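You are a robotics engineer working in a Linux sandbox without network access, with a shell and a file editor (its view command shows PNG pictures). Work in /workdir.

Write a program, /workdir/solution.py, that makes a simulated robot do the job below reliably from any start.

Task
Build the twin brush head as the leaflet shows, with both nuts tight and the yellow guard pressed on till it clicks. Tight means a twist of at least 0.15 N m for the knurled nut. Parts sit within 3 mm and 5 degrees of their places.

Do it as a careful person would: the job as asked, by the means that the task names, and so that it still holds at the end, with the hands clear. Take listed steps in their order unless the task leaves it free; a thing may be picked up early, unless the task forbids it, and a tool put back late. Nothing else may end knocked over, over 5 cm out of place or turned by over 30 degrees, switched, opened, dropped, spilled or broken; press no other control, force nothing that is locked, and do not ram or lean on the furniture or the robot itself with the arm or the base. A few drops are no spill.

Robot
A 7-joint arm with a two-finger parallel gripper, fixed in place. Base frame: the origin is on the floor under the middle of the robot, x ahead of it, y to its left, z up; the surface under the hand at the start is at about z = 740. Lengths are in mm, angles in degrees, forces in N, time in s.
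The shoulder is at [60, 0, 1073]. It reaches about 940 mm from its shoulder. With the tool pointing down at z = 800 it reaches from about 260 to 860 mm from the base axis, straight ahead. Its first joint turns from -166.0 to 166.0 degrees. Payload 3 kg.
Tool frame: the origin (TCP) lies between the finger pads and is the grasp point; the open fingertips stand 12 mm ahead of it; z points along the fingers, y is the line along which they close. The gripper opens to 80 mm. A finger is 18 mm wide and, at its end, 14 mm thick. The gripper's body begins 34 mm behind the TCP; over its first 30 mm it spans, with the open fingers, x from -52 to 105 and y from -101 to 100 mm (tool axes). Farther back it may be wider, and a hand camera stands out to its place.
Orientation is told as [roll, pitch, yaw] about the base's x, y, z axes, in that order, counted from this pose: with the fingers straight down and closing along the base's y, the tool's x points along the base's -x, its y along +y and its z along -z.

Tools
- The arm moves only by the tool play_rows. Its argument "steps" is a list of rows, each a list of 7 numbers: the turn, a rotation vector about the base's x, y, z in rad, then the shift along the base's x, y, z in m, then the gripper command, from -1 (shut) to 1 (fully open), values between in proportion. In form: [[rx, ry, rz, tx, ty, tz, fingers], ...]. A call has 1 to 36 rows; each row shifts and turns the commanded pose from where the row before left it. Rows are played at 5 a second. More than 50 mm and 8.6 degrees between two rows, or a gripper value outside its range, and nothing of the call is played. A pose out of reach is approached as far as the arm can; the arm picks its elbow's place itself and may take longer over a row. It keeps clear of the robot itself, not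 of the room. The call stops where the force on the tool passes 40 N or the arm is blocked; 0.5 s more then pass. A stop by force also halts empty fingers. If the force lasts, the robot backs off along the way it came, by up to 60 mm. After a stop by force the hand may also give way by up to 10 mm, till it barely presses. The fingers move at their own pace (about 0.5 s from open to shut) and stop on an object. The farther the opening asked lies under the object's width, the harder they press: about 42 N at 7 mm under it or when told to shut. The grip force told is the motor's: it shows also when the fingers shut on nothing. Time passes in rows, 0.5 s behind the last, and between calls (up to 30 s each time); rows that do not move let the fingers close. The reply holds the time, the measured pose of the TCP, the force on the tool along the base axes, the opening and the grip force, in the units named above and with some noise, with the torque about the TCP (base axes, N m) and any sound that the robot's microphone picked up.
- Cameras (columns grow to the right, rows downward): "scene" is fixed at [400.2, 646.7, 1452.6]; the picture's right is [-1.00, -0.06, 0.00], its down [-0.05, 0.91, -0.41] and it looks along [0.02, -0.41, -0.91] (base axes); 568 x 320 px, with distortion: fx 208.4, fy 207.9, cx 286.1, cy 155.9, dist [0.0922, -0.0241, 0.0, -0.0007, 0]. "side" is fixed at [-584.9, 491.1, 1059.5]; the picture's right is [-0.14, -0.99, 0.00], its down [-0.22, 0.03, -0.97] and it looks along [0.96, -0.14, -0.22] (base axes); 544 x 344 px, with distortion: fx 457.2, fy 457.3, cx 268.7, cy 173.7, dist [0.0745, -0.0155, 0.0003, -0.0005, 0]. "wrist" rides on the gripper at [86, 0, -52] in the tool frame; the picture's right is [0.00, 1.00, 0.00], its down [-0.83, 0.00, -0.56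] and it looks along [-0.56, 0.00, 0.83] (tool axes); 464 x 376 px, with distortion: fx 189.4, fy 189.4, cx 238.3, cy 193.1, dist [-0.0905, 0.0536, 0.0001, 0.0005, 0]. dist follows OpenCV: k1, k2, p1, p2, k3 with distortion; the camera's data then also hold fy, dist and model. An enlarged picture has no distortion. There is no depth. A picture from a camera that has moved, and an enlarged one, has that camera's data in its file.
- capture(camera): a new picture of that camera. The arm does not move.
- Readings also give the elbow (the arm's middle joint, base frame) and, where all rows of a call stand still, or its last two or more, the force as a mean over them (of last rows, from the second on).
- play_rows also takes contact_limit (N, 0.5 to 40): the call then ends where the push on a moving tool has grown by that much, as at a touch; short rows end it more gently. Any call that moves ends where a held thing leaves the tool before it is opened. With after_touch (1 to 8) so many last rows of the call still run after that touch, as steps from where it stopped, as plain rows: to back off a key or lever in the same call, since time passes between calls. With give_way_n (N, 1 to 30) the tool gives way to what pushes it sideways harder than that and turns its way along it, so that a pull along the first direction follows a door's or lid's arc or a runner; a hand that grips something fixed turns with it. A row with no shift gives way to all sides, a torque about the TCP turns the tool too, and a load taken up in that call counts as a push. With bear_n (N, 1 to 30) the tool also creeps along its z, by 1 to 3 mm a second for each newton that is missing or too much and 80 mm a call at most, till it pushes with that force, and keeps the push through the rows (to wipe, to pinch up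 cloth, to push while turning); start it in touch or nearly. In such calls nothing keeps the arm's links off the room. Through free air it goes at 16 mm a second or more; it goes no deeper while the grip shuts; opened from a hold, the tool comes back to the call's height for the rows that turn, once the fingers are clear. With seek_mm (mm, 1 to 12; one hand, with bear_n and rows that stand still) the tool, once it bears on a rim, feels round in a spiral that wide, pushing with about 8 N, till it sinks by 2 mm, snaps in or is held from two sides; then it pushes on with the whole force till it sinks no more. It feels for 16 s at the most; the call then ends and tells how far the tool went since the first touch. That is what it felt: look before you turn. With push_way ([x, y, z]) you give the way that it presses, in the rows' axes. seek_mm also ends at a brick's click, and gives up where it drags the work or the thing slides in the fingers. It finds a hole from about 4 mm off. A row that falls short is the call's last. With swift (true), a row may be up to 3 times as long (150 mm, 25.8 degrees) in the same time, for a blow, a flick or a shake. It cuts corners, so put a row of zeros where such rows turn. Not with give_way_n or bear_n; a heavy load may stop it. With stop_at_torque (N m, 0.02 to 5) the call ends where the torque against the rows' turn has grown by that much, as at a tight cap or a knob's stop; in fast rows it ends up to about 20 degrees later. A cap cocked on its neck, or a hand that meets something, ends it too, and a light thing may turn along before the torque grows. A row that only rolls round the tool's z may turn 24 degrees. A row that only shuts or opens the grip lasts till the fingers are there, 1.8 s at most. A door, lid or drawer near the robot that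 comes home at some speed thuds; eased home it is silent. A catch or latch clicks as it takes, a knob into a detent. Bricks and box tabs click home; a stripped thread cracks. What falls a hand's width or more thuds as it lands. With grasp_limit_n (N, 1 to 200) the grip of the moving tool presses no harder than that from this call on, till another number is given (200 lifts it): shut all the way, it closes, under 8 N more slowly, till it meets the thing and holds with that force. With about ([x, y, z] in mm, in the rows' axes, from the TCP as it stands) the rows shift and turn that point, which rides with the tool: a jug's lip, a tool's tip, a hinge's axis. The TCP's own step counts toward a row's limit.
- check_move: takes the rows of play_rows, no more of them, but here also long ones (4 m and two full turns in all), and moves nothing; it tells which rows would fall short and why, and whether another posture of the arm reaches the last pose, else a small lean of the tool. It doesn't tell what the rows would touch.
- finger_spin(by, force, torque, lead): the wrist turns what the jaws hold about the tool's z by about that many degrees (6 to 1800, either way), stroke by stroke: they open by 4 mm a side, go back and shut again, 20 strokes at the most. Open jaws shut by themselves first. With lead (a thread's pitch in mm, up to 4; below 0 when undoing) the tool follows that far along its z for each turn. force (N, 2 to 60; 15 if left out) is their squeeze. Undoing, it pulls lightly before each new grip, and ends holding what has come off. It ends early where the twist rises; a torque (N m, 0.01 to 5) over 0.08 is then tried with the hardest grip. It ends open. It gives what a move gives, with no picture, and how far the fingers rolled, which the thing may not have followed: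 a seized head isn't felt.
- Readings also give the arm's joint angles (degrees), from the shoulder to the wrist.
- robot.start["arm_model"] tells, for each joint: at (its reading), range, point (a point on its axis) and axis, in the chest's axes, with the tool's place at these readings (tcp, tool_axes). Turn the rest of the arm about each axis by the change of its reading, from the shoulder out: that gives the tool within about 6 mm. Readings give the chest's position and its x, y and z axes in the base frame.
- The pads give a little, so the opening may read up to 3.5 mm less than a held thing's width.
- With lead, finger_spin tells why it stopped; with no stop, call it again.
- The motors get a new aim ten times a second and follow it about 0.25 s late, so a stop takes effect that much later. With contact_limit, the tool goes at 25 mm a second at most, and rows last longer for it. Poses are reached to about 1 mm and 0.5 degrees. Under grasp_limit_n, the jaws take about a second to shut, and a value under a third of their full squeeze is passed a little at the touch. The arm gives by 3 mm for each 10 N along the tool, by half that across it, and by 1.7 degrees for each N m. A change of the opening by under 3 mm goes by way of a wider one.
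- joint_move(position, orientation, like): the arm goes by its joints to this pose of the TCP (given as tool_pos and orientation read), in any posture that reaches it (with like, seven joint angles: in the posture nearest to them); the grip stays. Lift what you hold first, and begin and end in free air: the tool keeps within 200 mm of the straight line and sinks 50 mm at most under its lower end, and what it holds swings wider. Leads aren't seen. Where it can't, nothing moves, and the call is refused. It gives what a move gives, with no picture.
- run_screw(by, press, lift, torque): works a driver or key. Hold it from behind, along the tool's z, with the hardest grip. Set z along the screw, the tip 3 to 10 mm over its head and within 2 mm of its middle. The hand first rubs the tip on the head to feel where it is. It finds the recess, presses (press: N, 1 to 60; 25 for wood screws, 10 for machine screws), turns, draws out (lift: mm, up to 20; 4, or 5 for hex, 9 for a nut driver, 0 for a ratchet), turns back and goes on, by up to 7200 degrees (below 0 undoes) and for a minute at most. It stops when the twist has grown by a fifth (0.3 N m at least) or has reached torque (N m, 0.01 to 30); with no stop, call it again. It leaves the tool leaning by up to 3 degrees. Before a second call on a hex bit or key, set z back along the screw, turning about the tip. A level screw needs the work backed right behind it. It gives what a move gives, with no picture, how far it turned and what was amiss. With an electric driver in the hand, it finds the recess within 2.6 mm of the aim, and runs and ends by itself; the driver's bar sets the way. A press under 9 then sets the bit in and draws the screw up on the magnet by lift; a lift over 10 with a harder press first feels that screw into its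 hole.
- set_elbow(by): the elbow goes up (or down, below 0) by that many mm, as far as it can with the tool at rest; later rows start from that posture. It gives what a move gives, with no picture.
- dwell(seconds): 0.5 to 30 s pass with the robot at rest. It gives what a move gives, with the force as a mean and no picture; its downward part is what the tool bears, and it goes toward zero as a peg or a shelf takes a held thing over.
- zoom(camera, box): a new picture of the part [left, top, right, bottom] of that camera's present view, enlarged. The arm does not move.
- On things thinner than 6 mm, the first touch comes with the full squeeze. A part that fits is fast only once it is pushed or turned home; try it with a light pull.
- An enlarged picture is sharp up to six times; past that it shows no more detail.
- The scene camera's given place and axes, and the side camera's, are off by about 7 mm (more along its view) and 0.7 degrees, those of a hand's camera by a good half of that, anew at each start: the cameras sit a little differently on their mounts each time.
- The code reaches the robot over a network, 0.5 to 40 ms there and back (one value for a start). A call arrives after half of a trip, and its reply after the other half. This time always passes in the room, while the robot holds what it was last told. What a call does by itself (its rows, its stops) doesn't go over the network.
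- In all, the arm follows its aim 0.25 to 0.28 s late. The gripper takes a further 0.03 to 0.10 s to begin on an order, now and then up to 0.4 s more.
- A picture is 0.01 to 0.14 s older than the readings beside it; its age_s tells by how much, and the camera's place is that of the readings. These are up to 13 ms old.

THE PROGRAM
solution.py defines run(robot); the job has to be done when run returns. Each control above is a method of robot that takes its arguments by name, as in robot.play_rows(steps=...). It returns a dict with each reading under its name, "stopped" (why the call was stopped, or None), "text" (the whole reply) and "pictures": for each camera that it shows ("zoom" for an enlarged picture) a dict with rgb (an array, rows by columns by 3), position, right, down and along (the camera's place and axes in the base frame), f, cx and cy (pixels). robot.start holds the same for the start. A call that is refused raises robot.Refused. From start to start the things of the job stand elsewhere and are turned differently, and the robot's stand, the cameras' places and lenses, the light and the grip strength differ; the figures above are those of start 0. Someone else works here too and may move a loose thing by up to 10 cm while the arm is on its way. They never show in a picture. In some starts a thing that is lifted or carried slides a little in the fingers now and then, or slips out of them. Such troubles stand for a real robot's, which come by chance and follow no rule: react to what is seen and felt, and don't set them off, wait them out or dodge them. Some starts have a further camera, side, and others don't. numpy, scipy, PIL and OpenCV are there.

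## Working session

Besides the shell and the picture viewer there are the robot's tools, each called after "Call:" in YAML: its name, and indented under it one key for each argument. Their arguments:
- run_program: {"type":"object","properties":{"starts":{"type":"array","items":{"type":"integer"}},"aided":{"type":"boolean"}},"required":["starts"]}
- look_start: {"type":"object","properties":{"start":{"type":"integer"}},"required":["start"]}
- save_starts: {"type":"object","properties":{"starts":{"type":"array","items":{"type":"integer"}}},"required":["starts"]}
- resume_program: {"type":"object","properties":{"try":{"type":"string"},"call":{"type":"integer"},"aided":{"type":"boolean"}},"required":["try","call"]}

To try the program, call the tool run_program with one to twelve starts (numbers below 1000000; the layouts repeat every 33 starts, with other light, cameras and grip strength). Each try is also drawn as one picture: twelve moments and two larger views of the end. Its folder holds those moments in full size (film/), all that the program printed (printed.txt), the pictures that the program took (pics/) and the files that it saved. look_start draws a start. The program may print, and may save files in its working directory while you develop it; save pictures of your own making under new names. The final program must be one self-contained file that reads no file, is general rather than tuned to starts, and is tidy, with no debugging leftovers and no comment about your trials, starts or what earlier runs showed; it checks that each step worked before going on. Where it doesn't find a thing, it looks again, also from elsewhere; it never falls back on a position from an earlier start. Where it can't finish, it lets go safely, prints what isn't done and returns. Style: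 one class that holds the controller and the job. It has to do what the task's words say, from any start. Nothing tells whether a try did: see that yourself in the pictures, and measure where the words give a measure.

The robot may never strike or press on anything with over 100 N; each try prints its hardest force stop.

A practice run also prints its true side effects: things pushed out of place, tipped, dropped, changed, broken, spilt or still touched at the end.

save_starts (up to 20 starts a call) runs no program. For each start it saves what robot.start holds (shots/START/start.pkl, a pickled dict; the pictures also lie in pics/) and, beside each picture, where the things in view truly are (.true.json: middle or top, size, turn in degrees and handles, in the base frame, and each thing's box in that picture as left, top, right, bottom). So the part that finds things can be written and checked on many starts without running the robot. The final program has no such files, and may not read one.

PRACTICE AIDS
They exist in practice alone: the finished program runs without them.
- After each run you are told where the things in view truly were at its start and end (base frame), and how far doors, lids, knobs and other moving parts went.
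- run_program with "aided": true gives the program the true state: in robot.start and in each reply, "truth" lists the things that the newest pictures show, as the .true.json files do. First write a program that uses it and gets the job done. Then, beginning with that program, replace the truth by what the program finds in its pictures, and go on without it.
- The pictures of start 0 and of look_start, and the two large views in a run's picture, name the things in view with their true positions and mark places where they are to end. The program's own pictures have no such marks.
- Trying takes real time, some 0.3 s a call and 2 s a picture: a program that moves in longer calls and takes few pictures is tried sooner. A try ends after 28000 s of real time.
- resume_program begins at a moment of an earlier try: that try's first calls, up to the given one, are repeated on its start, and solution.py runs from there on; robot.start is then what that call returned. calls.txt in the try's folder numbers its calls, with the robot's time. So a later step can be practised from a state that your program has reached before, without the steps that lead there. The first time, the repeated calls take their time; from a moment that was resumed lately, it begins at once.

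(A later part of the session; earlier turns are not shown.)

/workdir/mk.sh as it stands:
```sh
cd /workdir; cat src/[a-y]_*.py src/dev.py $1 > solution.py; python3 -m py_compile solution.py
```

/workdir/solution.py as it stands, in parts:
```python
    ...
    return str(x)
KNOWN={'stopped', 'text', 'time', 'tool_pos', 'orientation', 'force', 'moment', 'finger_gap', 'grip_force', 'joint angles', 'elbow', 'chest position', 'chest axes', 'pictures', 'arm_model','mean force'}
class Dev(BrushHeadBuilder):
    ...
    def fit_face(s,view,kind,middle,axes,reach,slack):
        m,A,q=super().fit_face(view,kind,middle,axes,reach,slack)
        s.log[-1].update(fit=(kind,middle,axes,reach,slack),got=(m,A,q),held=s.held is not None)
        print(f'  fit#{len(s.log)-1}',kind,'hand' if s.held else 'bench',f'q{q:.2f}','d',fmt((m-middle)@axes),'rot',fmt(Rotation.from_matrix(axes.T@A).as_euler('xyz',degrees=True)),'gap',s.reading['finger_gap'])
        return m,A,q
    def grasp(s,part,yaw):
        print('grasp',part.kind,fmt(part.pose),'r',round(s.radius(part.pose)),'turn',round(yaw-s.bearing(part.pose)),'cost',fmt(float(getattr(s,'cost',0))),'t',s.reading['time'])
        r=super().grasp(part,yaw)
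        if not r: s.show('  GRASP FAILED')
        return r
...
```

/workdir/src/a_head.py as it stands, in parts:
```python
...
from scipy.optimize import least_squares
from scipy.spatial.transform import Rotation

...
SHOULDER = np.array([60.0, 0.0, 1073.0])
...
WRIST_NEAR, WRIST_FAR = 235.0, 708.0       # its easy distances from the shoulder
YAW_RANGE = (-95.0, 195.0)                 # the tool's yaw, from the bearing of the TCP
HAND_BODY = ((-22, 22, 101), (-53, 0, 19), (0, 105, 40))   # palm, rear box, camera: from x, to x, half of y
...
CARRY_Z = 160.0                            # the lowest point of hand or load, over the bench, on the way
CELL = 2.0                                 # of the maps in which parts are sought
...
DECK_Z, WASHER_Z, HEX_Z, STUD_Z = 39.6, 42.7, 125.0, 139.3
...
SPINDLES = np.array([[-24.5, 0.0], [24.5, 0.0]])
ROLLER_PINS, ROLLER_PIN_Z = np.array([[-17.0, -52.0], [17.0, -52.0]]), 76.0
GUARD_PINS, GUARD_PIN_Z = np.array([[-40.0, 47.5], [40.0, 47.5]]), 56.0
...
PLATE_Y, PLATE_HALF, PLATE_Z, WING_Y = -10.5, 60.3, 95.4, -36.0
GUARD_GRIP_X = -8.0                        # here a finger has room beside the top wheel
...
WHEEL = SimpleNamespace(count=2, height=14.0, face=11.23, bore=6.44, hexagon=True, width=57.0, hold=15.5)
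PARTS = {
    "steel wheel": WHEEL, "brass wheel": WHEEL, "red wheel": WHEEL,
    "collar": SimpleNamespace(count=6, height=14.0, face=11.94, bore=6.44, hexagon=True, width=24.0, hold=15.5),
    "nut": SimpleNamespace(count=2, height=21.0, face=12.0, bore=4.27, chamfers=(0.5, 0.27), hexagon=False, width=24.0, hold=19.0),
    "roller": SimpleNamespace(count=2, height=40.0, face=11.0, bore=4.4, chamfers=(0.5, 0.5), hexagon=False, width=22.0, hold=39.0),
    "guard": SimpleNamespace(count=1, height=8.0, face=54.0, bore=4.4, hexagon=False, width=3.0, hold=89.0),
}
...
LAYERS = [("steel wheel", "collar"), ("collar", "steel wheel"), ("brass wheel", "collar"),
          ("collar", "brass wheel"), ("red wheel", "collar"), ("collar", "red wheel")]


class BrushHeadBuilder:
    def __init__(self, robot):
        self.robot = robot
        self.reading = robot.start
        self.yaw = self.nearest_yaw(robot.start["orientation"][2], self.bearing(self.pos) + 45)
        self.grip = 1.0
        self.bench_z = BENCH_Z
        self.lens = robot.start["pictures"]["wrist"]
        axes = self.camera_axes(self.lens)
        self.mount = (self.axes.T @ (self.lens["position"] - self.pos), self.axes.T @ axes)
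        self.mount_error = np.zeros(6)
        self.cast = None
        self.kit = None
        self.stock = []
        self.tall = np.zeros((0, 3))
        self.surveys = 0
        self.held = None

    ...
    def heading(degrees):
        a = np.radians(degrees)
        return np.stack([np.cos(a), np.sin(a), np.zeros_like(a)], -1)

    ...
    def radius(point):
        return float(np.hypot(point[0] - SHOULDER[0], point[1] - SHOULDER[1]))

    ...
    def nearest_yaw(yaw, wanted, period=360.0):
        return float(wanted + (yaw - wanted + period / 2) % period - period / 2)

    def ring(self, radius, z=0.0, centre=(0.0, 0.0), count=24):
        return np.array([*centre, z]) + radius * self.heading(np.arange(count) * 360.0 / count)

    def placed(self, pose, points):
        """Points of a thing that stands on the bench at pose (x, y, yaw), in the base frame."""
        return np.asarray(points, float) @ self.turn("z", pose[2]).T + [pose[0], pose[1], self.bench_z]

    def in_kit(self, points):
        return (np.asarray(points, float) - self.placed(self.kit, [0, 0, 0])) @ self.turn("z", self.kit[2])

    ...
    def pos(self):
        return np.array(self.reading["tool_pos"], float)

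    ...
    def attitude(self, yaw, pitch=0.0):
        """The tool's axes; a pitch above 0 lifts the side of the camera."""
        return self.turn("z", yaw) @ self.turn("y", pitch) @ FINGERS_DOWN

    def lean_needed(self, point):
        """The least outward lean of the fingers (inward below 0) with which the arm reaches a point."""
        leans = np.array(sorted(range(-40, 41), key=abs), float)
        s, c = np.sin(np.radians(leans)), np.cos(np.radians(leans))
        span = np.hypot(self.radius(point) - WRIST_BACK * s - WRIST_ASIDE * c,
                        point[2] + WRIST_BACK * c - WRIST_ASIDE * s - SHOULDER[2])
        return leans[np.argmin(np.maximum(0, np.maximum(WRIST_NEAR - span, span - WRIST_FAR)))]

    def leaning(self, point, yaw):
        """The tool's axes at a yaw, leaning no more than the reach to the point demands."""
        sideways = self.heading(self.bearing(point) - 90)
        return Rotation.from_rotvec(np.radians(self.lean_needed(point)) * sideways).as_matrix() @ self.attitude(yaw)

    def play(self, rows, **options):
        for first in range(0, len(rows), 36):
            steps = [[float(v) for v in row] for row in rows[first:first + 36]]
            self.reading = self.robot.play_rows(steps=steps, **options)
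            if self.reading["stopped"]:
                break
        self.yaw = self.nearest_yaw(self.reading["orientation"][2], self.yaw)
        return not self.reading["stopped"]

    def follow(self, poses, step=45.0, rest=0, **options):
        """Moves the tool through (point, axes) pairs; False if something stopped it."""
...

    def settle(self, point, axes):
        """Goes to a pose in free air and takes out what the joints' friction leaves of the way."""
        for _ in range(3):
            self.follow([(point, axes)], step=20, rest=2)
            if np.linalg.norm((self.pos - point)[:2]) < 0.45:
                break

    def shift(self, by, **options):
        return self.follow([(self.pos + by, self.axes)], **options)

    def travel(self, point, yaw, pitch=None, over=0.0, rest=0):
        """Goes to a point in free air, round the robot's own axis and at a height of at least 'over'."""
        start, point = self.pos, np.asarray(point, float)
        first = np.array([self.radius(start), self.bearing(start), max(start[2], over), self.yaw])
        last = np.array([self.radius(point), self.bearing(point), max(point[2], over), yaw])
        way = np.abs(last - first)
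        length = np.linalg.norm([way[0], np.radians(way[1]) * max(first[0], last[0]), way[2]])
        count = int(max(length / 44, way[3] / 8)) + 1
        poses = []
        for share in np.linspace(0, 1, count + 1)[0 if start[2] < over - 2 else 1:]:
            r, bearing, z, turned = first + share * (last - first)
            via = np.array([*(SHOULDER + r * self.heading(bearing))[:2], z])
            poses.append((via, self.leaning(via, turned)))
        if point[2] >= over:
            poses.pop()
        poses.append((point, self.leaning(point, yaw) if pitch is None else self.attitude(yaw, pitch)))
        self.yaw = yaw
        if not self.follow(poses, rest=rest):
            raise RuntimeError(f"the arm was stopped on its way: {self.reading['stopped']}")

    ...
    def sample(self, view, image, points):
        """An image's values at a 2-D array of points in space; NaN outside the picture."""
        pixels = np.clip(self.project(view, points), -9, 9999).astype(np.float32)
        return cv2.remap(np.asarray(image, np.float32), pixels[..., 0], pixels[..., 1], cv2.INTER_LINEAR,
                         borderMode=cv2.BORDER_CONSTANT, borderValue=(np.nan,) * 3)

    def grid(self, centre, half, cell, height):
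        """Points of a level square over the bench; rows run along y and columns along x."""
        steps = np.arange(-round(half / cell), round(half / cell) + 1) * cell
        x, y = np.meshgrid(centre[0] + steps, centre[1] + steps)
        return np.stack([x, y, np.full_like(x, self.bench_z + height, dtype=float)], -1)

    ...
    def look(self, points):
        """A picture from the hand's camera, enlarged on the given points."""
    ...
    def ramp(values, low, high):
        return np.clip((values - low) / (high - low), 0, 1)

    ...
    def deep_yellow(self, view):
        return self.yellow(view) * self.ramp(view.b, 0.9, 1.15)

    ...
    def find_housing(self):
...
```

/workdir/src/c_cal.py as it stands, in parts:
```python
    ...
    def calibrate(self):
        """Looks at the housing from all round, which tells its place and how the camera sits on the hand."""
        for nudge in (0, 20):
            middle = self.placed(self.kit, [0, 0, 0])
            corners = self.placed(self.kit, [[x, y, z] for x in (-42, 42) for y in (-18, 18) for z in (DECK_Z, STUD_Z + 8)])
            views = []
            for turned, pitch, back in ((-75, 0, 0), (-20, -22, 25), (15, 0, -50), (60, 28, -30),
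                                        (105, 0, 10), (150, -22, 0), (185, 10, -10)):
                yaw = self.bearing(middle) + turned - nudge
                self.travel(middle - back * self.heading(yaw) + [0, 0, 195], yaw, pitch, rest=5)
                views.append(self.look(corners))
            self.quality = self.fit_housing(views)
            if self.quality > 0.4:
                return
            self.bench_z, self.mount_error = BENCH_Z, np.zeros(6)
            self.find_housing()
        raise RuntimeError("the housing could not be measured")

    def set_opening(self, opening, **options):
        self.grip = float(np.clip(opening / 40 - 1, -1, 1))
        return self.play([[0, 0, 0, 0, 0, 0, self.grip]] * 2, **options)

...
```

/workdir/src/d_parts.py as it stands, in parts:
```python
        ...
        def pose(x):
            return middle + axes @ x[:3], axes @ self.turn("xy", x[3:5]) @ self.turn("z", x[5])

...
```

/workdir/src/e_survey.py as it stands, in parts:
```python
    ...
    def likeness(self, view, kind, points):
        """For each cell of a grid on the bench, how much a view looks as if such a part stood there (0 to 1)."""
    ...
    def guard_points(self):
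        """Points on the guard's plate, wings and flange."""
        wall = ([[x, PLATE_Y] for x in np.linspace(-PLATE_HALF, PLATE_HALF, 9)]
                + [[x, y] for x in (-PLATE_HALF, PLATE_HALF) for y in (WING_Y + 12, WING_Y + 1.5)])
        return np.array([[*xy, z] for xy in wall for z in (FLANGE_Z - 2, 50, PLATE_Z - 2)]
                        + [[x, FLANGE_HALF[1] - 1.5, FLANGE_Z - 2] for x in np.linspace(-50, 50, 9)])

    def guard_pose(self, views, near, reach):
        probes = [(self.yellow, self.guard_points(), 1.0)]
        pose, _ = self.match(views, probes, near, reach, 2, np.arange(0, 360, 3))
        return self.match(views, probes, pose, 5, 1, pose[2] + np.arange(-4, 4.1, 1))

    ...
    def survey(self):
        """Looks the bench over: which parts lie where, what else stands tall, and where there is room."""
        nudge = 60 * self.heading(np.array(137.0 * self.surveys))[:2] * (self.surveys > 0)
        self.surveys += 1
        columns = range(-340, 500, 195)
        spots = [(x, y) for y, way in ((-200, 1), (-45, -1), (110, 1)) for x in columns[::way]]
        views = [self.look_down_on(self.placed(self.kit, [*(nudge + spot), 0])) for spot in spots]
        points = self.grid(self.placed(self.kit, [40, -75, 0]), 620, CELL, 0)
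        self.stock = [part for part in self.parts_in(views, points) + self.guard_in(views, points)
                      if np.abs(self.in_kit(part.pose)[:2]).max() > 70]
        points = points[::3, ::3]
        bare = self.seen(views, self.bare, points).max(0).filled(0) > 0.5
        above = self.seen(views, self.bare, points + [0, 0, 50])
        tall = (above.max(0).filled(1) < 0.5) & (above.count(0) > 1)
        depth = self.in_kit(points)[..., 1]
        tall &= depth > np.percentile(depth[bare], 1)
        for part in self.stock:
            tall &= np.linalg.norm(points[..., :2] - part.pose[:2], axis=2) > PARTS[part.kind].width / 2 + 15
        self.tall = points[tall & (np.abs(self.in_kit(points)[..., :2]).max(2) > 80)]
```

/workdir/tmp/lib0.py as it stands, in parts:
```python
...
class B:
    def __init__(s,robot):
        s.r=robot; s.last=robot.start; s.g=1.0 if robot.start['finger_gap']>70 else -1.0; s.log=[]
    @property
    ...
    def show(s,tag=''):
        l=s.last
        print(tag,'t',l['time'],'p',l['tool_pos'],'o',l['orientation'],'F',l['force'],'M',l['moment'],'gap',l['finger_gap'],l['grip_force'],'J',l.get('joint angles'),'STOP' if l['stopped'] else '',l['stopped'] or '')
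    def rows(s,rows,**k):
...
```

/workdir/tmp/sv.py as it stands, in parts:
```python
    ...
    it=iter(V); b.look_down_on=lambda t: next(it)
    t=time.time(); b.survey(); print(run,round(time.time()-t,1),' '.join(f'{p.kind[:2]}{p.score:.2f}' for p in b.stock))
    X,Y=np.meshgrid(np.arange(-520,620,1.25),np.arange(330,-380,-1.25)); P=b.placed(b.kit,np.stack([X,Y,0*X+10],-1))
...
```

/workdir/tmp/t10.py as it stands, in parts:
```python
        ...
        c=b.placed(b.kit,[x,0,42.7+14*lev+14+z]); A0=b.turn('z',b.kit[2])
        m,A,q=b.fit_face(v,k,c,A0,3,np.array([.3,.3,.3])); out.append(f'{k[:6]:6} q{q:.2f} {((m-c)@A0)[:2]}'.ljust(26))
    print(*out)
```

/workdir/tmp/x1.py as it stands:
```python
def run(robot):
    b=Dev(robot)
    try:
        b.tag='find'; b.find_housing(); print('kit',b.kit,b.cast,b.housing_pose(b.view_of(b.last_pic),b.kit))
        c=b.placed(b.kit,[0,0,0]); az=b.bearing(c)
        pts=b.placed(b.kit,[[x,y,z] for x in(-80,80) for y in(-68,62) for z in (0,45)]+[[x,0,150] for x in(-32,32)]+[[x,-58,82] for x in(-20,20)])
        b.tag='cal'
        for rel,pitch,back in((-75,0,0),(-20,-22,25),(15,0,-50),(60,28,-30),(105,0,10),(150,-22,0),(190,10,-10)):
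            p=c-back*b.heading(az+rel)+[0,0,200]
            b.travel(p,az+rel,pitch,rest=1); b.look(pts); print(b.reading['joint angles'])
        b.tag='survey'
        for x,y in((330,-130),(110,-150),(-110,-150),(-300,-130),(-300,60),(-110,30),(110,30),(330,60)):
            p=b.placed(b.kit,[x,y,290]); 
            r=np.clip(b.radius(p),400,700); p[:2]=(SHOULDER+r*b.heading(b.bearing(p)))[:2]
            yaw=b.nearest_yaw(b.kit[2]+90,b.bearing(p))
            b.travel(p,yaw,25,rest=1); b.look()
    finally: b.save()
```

```bash
cd /workdir && python3 - <<'E'
s=open('src/a_head.py').read()
s=s.replace("hold=89.0","hold=95.0").replace("hold=19.0","hold=20.0")
s=s.replace('''          ("collar", "brass wheel"), ("red wheel", "collar"), ("collar", "red wheel")]
''','''          ("collar", "brass wheel"), ("red wheel", "collar"), ("collar", "red wheel")]
STACK_Z = WASHER_Z + WHEEL.height * len(LAYERS)
THREAD_PITCH, NUT_TORQUE = 1.25, 0.3
''')
s=s.replace('''        self.surveys = 0
''','''        self.room = np.zeros((0, 3))
        self.misses = []
        self.surveys = 0
        self.sounds = ""
''')
s=s.replace('''            self.reading = self.robot.play_rows(steps=steps, **options)
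''','''            self.reading = self.robot.play_rows(steps=steps, **options)
            self.sounds += str(self.reading.get("heard", ""))
''')
a=s.index('    def settle'); b=s.index('    def shift(self')
s=s[:a]+s[b:]
s=s.replace('''        if not self.follow(poses, rest=rest):
            raise RuntimeError''','''        if not self.follow(poses, rest=rest) and (self.held is None or self.gripping()):
            raise RuntimeError''')
s=s.replace("YAW_RANGE = (-95.0, 195.0)","YAW_RANGE = (-100.0, 195.0)")
open('src/a_head.py','w').write(s)

s=open('src/e_survey.py').read()
a=s.index('        points = points[::3, ::3]')
s=s[:a]+'''        points = points[::3, ::3]
        bare = self.seen(views, self.bare, points).max(0).filled(0) > 0.5
        above = self.seen(views, self.bare, points + [0, 0, 50])
        tall = (above.max(0).filled(1) < 0.5) & (above.count(0) > 1)
        depth = self.in_kit(points)[..., 1]
        tall &= depth > np.percentile(depth[bare], 1)
        for part in self.stock:
            near = np.linalg.norm(points[..., :2] - part.pose[:2], axis=2) < self.extent(part.kind) + 15
            tall, bare = tall & ~near, bare | (near & (part.score > 0.5))
        self.tall = points[tall & (np.abs(self.in_kit(points)[..., :2]).max(2) > 80)]
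        clear = cv2.distanceTransform(bare.astype(np.uint8), cv2.DIST_L2, 5) * 3 * CELL
        self.room = np.dstack([points[..., :2], clear])[clear > 25]

    @staticmethod
    def extent(kind):
        return 70.0 if kind == "guard" else PARTS[kind].width / 2

    def free_spot(self, kind):
        """A place within easy reach where a part can be set down and taken up again."""
        spots = self.room[:, :2]
        reach = np.linalg.norm(spots - SHOULDER[:2], axis=1)
        clear = np.min([self.room[:, 2]] + [np.linalg.norm(spots - part.pose[:2], axis=1) - self.extent(part.kind)
                                           for part in self.stock], 0) - self.extent(kind)
        high = [self.kit] + [part.pose for part in self.stock if part.kind in ("guard", "roller")] + list(self.tall[::5])
        high = cKDTree(np.array(high)[:, :2]).query(spots)[0]
        housing = np.linalg.norm(spots - self.kit[:2], axis=1)
        score = (3 * np.minimum(clear, 20) + np.minimum(clear, 60) + np.minimum(high, 150) / 3 + np.minimum(housing, 200) / 2
                 - 3 * np.maximum(np.abs(reach - 580) - 170, 0) - np.linalg.norm(spots - self.pos[:2], axis=1) / 50)
        return np.array([*spots[score.argmax()], self.bench_z])
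'''
open('src/e_survey.py','w').write(s)
s=open('src/a_head.py').read()
s=s.replace("from scipy.spatial.transform","from scipy.spatial import cKDTree\nfrom scipy.spatial.transform")
open('src/a_head.py','w').write(s)
s=open('src/c_cal.py').read()
s=s.replace('''            self.quality = self.fit_housing(views)
            if self.quality > 0.4:''','''            if self.fit_housing(views) > 0.4:''')
s=s[:s.index('\n    def set_opening')]
open('src/c_cal.py','w').write(s)
s=open('src/d_parts.py').read()
s+='''
    def measure(self, kind, middle, axes, reach, slack=(0.3, 0.3, 0.3), share=0.45):
        """Looks closely at a part's face where it is thought to be. Gives its middle and axes, or None."""
        outline = self.outline(kind)[0]
        view = self.look(middle + np.vstack([outline + offset for offset in self.ring(reach + 4, count=8)]) @ axes.T)
        middle, axes, seen = self.fit_face(view, kind, middle, axes, reach, np.array(slack))
        return (middle, axes) if seen > share else None
'''
open('src/d_parts.py','w').write(s)
E
cat > src/f_pick.py <<'E'

    # ------------------------------------------------------------------ picking up

    def set_opening(self, opening):
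        self.grip = float(np.clip(opening / 40 - 1, -1, 1))
        self.play([[0, 0, 0, 0, 0, 0, self.grip]] * 2)

    def gripping(self):
        width = PARTS[self.held.kind].width
        return max(width - 6, 0.8) < self.reading["finger_gap"] < width + 2.5

    def rise(self, rest=0):
        """Goes straight up until hand and load are above the housing."""
        load = PARTS[self.held.kind].hold + 3 if self.held else 15
        self.shift([0, 0, max(self.bench_z + CARRY_Z + load - self.pos[2], 0)], rest=rest)

    def inspect(self, part):
        """Hovers over a part of the stock and corrects its pose. Gives a wide view, or None if the part is gone."""
        bearing = self.bearing(part.pose)
        spot = SHOULDER + np.clip(self.radius(part.pose) + 20 + 45 * (len(self.misses) % 2), 340, 760) * self.heading(bearing)
        self.travel([*spot[:2], self.bench_z + CARRY_Z + 35], bearing, over=self.bench_z + CARRY_Z + 10, rest=3)
        view = self.enlarged()
        if part.kind == "guard":
            part.pose, score = self.guard_pose([view], part.pose, 14)
            return view if score > 0.8 else None
        points = self.grid(part.pose, 50, CELL, 0)
        score = self.likeness(view, part.kind, points) * (np.linalg.norm(points[..., :2] - part.pose[:2], axis=2) < 10)
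        if score.max() < 0.1:
            return None
        part.pose[:2] = points[np.unravel_index(score.argmax(), score.shape)][:2]
        return view

    def grasp_point(self, part, along):
        return self.placed(part.pose, [along, PLATE_Y * (part.kind == "guard"), PARTS[part.kind].hold])

    def body_gaps(self, points, point, yaw):
        """Seen from above, the distances of points from the hand's body when it grasps at a point."""
        x, y, _ = ((points - point + 45 * self.leaning(point, yaw)[:, 2]) @ self.attitude(yaw)).T
        return np.min([np.hypot(np.maximum(np.maximum(low - x, x - high), 0), np.maximum(np.abs(y) - half, 0))
                       for low, high, half in HAND_BODY], 0)

    def guard_walls(self):
        return np.vstack([np.zeros((0, 3))] + [self.placed(part.pose, self.guard_points())
                                               for part in self.stock if part.kind == "guard"])

    def plan_grasp(self, part, view):
        """The yaw of the hand that keeps its fingers and body clearest of everything round a round part."""
        point, bearing = self.grasp_point(part, 0), self.bearing(part.pose)
        lean = self.lean_needed(point)
        solid = [self.guard_walls()] + [self.placed(self.kit, self.ring(WHEEL.width / 2, 0, xy)) for xy in SPINDLES]
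        solid += [self.placed(self.kit, self.ring(11, 0, xy, 8)) for xy in ROLLER_PINS]
        solid += [self.placed(self.kit, self.ring(4, 0, xy, 4)) for xy in GUARD_PINS]
        solid += [self.placed(other.pose, self.ring(11, count=8)) for other in self.stock
                  if other.kind == "roller" and other is not part and abs(lean) > 8]
        around = self.grid(point, 140, 3, 50)
        yellow = around[self.sample(view, self.deep_yellow(view), around) > 0.5]
        pads = np.array([[x, side * (PARTS[part.kind].width / 2 + y), 10]
                         for x in range(-12, 13, 4) for y in range(6, 27, 4) for side in (-1, 1)], float)
        bare = self.bare(view)

        def cost(turn):
            def nearness(points, margin):
                return self.ramp(self.body_gaps(points, point, bearing + turn), margin, 0) ** 2

            fingers = self.sample(view, bare, (point + pads @ self.leaning(point, bearing + turn).T)[None])
            roll, dip = lean * np.sin(np.radians(turn)), max(lean * np.cos(np.radians(turn)), 0)
            return (3 * nearness(np.vstack(solid), 25).max() + min(nearness(yellow, 25).sum() / 60, 1.5)
                    + min(nearness(self.tall, 5).sum() / 30, 2) + 5 * np.nan_to_num(1 - fingers).mean()
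                    + (roll / 9) ** 2 + (dip / 14) ** 4 + abs(turn - 45) / 1000)

        return bearing + min(np.arange(YAW_RANGE[0], YAW_RANGE[1] + 1, 5), key=cost), 0.0

    def plan_guard_grasp(self, part):
        """The yaw of the hand and the place along the plate at which the guard is best taken."""
        nuts = np.vstack([self.placed(self.kit, self.ring(12, 0, xy)) for xy in SPINDLES])
        bearing = self.bearing(part.pose)

        def cost(plan):
            yaw, along = plan
            point = self.grasp_point(part, along)
            return (5 * self.ramp(self.body_gaps(nuts, point, yaw).min(), 12, 0) + (along != GUARD_GRIP_X)
                    + 0.5 * (np.cos(np.radians(yaw - part.pose[2])) > 0) + 9 * (not self.yaw_allowed(yaw, part.pose))
                    + (self.lean_needed(point) / 10) ** 2 + abs(along) / 100)

        return min(((self.nearest_yaw(part.pose[2] + half, bearing + 50), along)
                    for half in (0, 180) for along in (GUARD_GRIP_X, -44, -25, 25, 44)), key=cost)

    def yaw_allowed(self, yaw, point):
        return YAW_RANGE[0] <= self.nearest_yaw(yaw - self.bearing(point), 50) <= YAW_RANGE[1]

    def grasp(self, part, yaw, along):
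        """Takes a part from the bench; False, with the hand back up, if that fails."""
        size, point = PARTS[part.kind], self.grasp_point(part, along)
        self.grip = (size.width + 16) / 40 - 1
        self.travel([*point[:2], self.bench_z + CARRY_Z + 15], yaw)
        upright = self.turn("z", part.pose[2] if part.kind == "guard" else yaw)
        face = (self.follow([(point + [0, 0, 55], self.leaning(point, yaw))], step=25, rest=3)
                and self.measure(part.kind, self.placed(part.pose, [0, 0, size.height]), upright, 5))
        if face:
            part.pose = np.array([*face[0][:2], np.degrees(np.arctan2(face[1][1, 0], face[1][0, 0]))])
            if part.kind == "guard":
                yaw = self.nearest_yaw(part.pose[2], yaw, 180)
            point = self.grasp_point(part, along)
            axes = self.leaning(point, yaw)
            point[2] += 2 * abs(axes[2, 0]) + (size.width / 2 + 15) * abs(axes[2, 1])
            if (self.follow([(point + [0, 0, 30], axes)], step=10)
                    and self.follow([(point, axes)], step=4, rest=1, contact_limit=8)):
                self.set_opening(0)
                spin = self.nearest_yaw(part.pose[2] - yaw, 0)
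                offset = (face[0] - self.pos) @ self.axes
                offset[1] = -PLATE_Y * np.cos(np.radians(spin)) * (part.kind == "guard")
                self.held = SimpleNamespace(kind=part.kind, offset=offset, spin=spin,
                                            axes=self.attitude(0, np.degrees(np.arcsin(self.axes[2, 0]))).T)
                if self.gripping():
                    self.rise()
                    if self.gripping():
                        return True
                self.held = None
                self.set_opening(size.width + 16)
        self.rise()
        return False

    def take(self, kind):
        """One try at lifting a part of a kind from the bench."""
        def promise(part):
            misses = sum(np.linalg.norm(part.pose[:2] - xy) < 12 for xy in self.misses)
            room = np.linalg.norm((self.guard_walls() - part.pose)[:, :2], axis=1).min(initial=150)
            return min(part.score, 0.7) - 0.2 * misses + room / 1500

        part = max((part for part in self.stock if part.kind == kind), key=promise, default=None)
        view = part and self.inspect(part)
        if view:
            yaw, along = self.plan_guard_grasp(part) if kind == "guard" else self.plan_grasp(part, view)
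            if kind != "guard" and self.body_gaps(self.guard_walls(), self.grasp_point(part, 0), yaw).min(initial=99) < 10:
                if self.take("guard"):
                    self.set_down()
                return False
            if self.grasp(part, yaw, along):
                self.stock = [other for other in self.stock if other is not part]
                return True
        if part:
            self.misses.append(part.pose[:2].copy())
        self.survey()
        return False

    # ------------------------------------------------------------------ the part in the hand

    def face_in_hand(self):
        return self.pos + self.axes @ self.held.offset

    def foot_height(self):
        return self.face_in_hand()[2] - PARTS[self.held.kind].height - self.bench_z

    def tilt_in_hand(self):
        return np.degrees(np.arccos(min(-self.held.axes[2, 2], 1)))

    def check_hold(self):
        """Measures how the part sits in the hand; False if it is not seen there."""
        held = self.held
        guess = self.axes @ held.axes @ self.turn("z", 180 * round(held.spin / 180))
        face = self.gripping() and self.measure(held.kind, self.face_in_hand(), guess, 8, (3, 1, 5))
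        if face:
            turned = self.axes.T @ face[1]
            held.offset = (face[0] - self.pos) @ self.axes
            held.spin = np.degrees(np.arctan2(turned[1, 0], turned[1, 1]))
            held.axes = turned @ self.turn("z", -held.spin)
        return bool(face)

    def aim(self, foot, yaw):
        """The tool's pose, at a yaw, that stands the held part upright on a point."""
        axes = self.turn("z", yaw) @ self.held.axes.T
        return foot + [0, 0, PARTS[self.held.kind].height] - axes @ self.held.offset, axes

    def carry(self, foot, yaw):
        """Brings the held part over a point, at the carrying height; False if it is lost on the way."""
        point, _ = self.aim(np.array([*foot[:2], self.bench_z + CARRY_Z]), yaw)
        self.travel(point, self.nearest_yaw(yaw, self.bearing(point) + 50), over=point[2] - 3)
        return self.gripping()

    def let_go(self):
        self.set_opening(PARTS[self.held.kind].width + (5 if self.held.kind == "guard" else 8))
        self.held = None
        self.rise(rest=3)

    def set_down(self):
        """Stands the held part on a free spot of the bench, from where it can be taken with the hand upright."""
        held, turn = self.held, self.yaw - self.bearing(self.pos)
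        if held.kind == "guard":
            turn = 135 if abs(held.spin) > 90 else -45
        for _ in range(3):
            spot = self.free_spot(held.kind)
            yaw = self.bearing(spot) + turn
            if not (self.carry(spot, yaw) and self.follow([self.aim(spot + [0, 0, 45], yaw)], step=25)):
                break
            if self.follow([self.aim(spot + [0, 0, 6], yaw)], step=4, contact_limit=6):
                self.follow([self.aim(spot - [0, 0, 2], yaw)], step=1.5, contact_limit=4)
                self.stock.append(SimpleNamespace(kind=held.kind, pose=np.array([*spot[:2], yaw + held.spin]), score=1.0))
                break
            self.room = self.room[np.linalg.norm(self.room[:, :2] - spot[:2], axis=1) > 60]
            self.rise()
        self.let_go()
E
cat > src/g_fit.py <<'E'

    # ------------------------------------------------------------------ fitting

    def places(self):
        """The job in the leaflet's order.

        Each place has the part's yaw in the kit and these heights: the tip of the spindle or pin, the rim that the
        bore must pass, the part's foot when it is seated, and the lowest TCP at which the hand clears the rest.
        """
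        def place(name, kind, xy, spin, tip, rim, seat, floor):
            return SimpleNamespace(name=name, kind=kind, xy=np.array(xy), spin=spin, tip=tip, rim=rim, seat=seat, floor=floor)

        sides = ("left", "right")
        return ([place(f"the {kind} of layer {level + 1} on the {side}", kind, xy, 180,
                       STUD_Z, HEX_Z, WASHER_Z + level * WHEEL.height, 109)
                 for level, pair in enumerate(LAYERS) for kind, xy, side in zip(pair, SPINDLES, sides)]
                + [place(f"the {side} nut", "nut", xy, 180, STUD_Z, STUD_Z, STACK_Z, 145) for xy, side in zip(SPINDLES, sides)]
                + [place(f"the {side} roller", "roller", xy, 90, ROLLER_PIN_Z, ROLLER_PIN_Z, DECK_Z, 103)
                   for xy, side in zip(ROLLER_PINS, sides)]
                + [place("the guard", "guard", GUARD_PINS.mean(0), 0, GUARD_PIN_Z, GUARD_PIN_Z, DECK_Z, 128)])

    def fitting_yaw(self, place):
        return self.kit[2] + place.spin - self.held.spin

    def handy(self, place):
        """Whether the part is held so that it can be fitted."""
        aside = (self.held.axes @ self.turn("z", self.held.spin)).T @ -self.held.offset
        wanted = GUARD_GRIP_X if place.kind == "guard" else 0
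        return (self.tilt_in_hand() < 7 and abs(aside[0] - wanted) < 6
                and self.yaw_allowed(self.fitting_yaw(place), self.kit))

    def over_place(self, place, height, nudge=(0, 0, 0)):
        """The tool's pose that holds the part's foot at a height over its place, nudged along tool x, y and in yaw."""
        yaw = self.fitting_yaw(place) + nudge[2]
        point, axes = self.aim(self.placed(self.kit, [*place.xy, height]) + self.attitude(yaw) @ [*nudge[:2], 0], yaw)
        point[2] = max(point[2], self.bench_z + place.floor)
        return point, axes

    def thread_on(self, place):
        """Lowers the held part past the rim of its spindle or pins, feeling for it if need be."""
        hexagon, limit = PARTS[place.kind].hexagon, 8 if place.kind == "nut" else 16
        depth = {"nut": place.rim - 5, "guard": place.seat - 2}.get(place.kind, place.seat + 1)
        for x, y, turn in ((0, 0, 0), (0, 0, 0), (1.5, 0, 0), (-1.5, 0, 0), (0, 1.3, 6), (0, -1.3, -6),
                           (3, 0, 0), (-3, 0, 0), (0, 0, 15), (0, 0, -15), (0, 0, 30)):
            nudge = (x, y, turn * hexagon)
            self.follow([self.over_place(place, place.tip + 7, nudge)], step=30, rest=3)
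            if not (self.check_hold() and self.handy(place)):
                return False
            self.follow([self.over_place(place, place.tip + 4, nudge)], rest=1)
            if self.follow([self.over_place(place, place.rim + 2, nudge)], step=3, rest=1, contact_limit=limit):
                self.follow([self.over_place(place, place.rim - 5, nudge)], step=1.3, contact_limit=limit)
            if not self.gripping():
                return False
            if self.foot_height() < place.rim - 2.4:
                if place.kind != "nut":
                    self.follow([self.over_place(place, depth)], step=1.5 if place.kind == "guard" else 5, contact_limit=limit)
                return True
            self.shift([0, 0, place.tip + 7 - self.foot_height()], step=10)
        return False

    def seated(self, place):
        """Whether the camera, from over the place, sees the part's face where it belongs."""
        middle = self.placed(self.kit, [*place.xy, place.seat + PARTS[place.kind].height])
        face = self.measure(place.kind, middle, self.turn("z", self.kit[2]), 3, share=0.38)
        return bool(face) and np.linalg.norm(face[0] - middle) < 1.5

    def tighten(self, place):
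        """Runs the nut that the hand holds on its stud down until it is tight."""
        if np.linalg.norm(self.held.offset[:2]) > 1.2 or self.tilt_in_hand() > 1.5:
            height = self.foot_height() + PARTS["nut"].hold
            self.set_opening(PARTS["nut"].width + 12)
            self.follow([(self.placed(self.kit, [*place.xy, height]), self.attitude(self.yaw))], step=2, rest=2)
        for _ in range(7):
            self.reading = self.robot.finger_spin(by=1800, force=15, torque=NUT_TORQUE, lead=THREAD_PITCH)
            self.yaw = self.nearest_yaw(self.reading["orientation"][2], self.bearing(self.pos) + 45)
            if self.reading["stopped"]:
                return "torque" in self.reading["stopped"]
        return False

    def press_home(self):
        """Presses the guard down until it is heard to click."""
        for force in (15, 22, 30):
            self.play([[0, 0, 0, 0, 0, 0, self.grip]] * 6, bear_n=force)
            if "snap" in self.sounds or "click" in self.sounds:
                return True
        return False

    def fit(self, place):
        for _ in range(10):
            if not self.take(place.kind):
                continue
            self.sounds = ""
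            if self.handy(place) and self.carry(self.placed(self.kit, [*place.xy, 0]), self.fitting_yaw(place)) and self.thread_on(place):
                fast = self.tighten(place) if place.kind == "nut" else self.press_home() if place.kind == "guard" else True
                self.let_go()
                if fast and self.seated(place):
                    return
                raise RuntimeError(f"{place.name} is not seated")
            elif self.gripping():
                self.rise()
                self.set_down()
            else:
                self.let_go()
                self.survey()
        raise RuntimeError(f"{place.name} could not be fitted")

    def build(self):
        places = self.places()
        try:
            self.find_housing()
            self.calibrate()
            self.survey()
            while places:
                self.fit(places[0])
                places.pop(0)
        except (RuntimeError, self.robot.Refused) as error:
            print(f"Stopped: {error}. Not done: {', '.join(place.name for place in places)}.")
E
cat > src/dev.py <<'E'


import pickle, time, os
def fmt(x):
    if isinstance(x,np.ndarray): return str(np.round(x,1).tolist())
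    if isinstance(x,float): return f'{x:.2f}'
    return str(x)
class Timed:
    def __init__(s,r): s._r=r; s.T={}
    def __getattr__(s,k):
        f=getattr(s._r,k)
        if k in('start','Refused'): return f
        def g(*a,**kw):
            t=time.time(); r=f(*a,**kw); e=s.T.setdefault(k,[0,0]); e[0]+=1; e[1]+=time.time()-t; return r
        return g
class Dev(BrushHeadBuilder):
    def __init__(s, robot):
        s.log=[]; s.tag=''; s.last_pic=None; s.lines=[]; s.events=[]; s.t0=time.time(); s.done=0
        super().__init__(Timed(robot))
    def p(s,*a): s.lines.append(' '.join(map(str,a)))
    def ev(s,t): s.events.append(f'{t}@{s.reading["time"]:.0f}'); s.p('##',t)
    def view_of(s, picture, on_hand=True):
        s.last_pic=picture
        return super().view_of(picture,on_hand)
    def enlarged(s,*a,**k):
        v=super().enlarged(*a,**k)
        s.log.append(dict(pic=s.last_pic,tag=s.tag,reading={k:v for k,v in s.reading.items() if k not in('pictures','text','arm_model')},kit=s.kit,err=s.mount_error.copy(),cast=s.cast,bench_z=s.bench_z))
        return v
    def show(s,tag=''):
        l=s.reading
        s.p(tag,'t',l['time'],'kit',fmt(s.in_kit(s.pos)) if s.kit is not None else fmt(s.pos),'o',l['orientation'],'F',l['force'],'gap',l['finger_gap'],l['grip_force'],('STOP '+l['stopped'][:75].replace('stopped in row','r').replace('the force on the tool','F')[:60]) if l['stopped'] else '')
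    def save(s):
        pickle.dump(s.log,open('log.pkl','wb'))
        s.p('real',round(time.time()-s.t0),{k:(v[0],round(v[1])) for k,v in s.robot.T.items()})
        open('dev.txt','w').write('\n'.join(s.lines)+'\n'); print('done',s.done,'real',round(time.time()-s.t0),' '.join(s.events)[:500])
    def play(s,rows,**o):
        r=super().play(rows,**o)
        if not r: s.show('   stop')
        if not r and 'as much as' not in s.reading['stopped']: s.ev('STOP:'+s.reading['stopped'].split(':')[-1][:30])
        if 'heard' in s.reading: s.ev('heard:'+str(s.reading['heard']))
        return r
    def survey(s):
        tag=s.tag; s.tag='survey'; n=len(s.log); super().survey(); s.tag=tag
        if s.surveys>1: s.ev('survey')
        s.p(f'survey#{n}',' '.join(f'{p.kind[:2]}{p.score:.2f}' for p in s.stock),len(s.tall))
    def fit_housing(s,views):
        q=super().fit_housing(views); s.p('cal',fmt(s.kit),fmt(s.bench_z),fmt(s.mount_error),fmt(q)); return q
    def fit_face(s,view,kind,middle,axes,reach,slack):
        m,A,q=super().fit_face(view,kind,middle,axes,reach,slack)
        s.log[-1].update(fit=(kind,middle,axes,reach,slack),got=(m,A,q),held=s.held is not None)
        d=(m-middle)@axes; rot=Rotation.from_matrix(axes.T@A).as_euler('xyz',degrees=True)
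        s.p(f'  fit#{len(s.log)-1}',kind,'hand' if s.held else 'seat' if reach==3 else 'bench',f'q{q:.2f}','d',fmt(d),'rot',fmt(rot),'gap',s.reading['finger_gap'])
        if s.held and (np.linalg.norm(d)>2.5 or np.hypot(*rot[:2])>2.5 or q<.5): s.ev(f'slid:{kind[:3]}')
        return m,A,q
    def inspect(s,part):
        r=super().inspect(part)
        if r is None: s.p('inspect miss',f'#{len(s.log)-1}',part.kind,fmt(part.pose),fmt(float(part.score))); s.ev('gone:'+part.kind[:3])
        return r
    def grasp(s,part,yaw,along):
        s.p('grasp',part.kind,fmt(part.pose),'r',round(s.radius(part.pose)),'turn',round(yaw-s.bearing(part.pose)),'along',along,'t',s.reading['time'])
        r=super().grasp(part,yaw,along)
        if not r: s.show('  GRASP FAILED'); s.ev('nograsp:'+part.kind[:3])
        return r
    def set_down(s):
        s.ev('setdown:'+s.held.kind[:3]); super().set_down()
    def let_go(s):
        s.show('  release'); s.p('   foot',fmt(s.foot_height()),'elbow J3',s.reading['joint angles'][2]); super().let_go()
    def fit(s,place):
        s.p('==',place.name); super().fit(place); s.done+=1
    def tighten(s,place):
        s.show('  tighten'); r=super().tighten(place); s.p('  ',r,s.reading.get('fingers rolled'),s.reading['joint angles']); return r
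E
cat > tmp/full.py <<'E'
def run(robot):
    b=Dev(robot)
    try: b.build()
    finally: b.save()
E
sh mk.sh tmp/full.py
```

```text
(no output)
```

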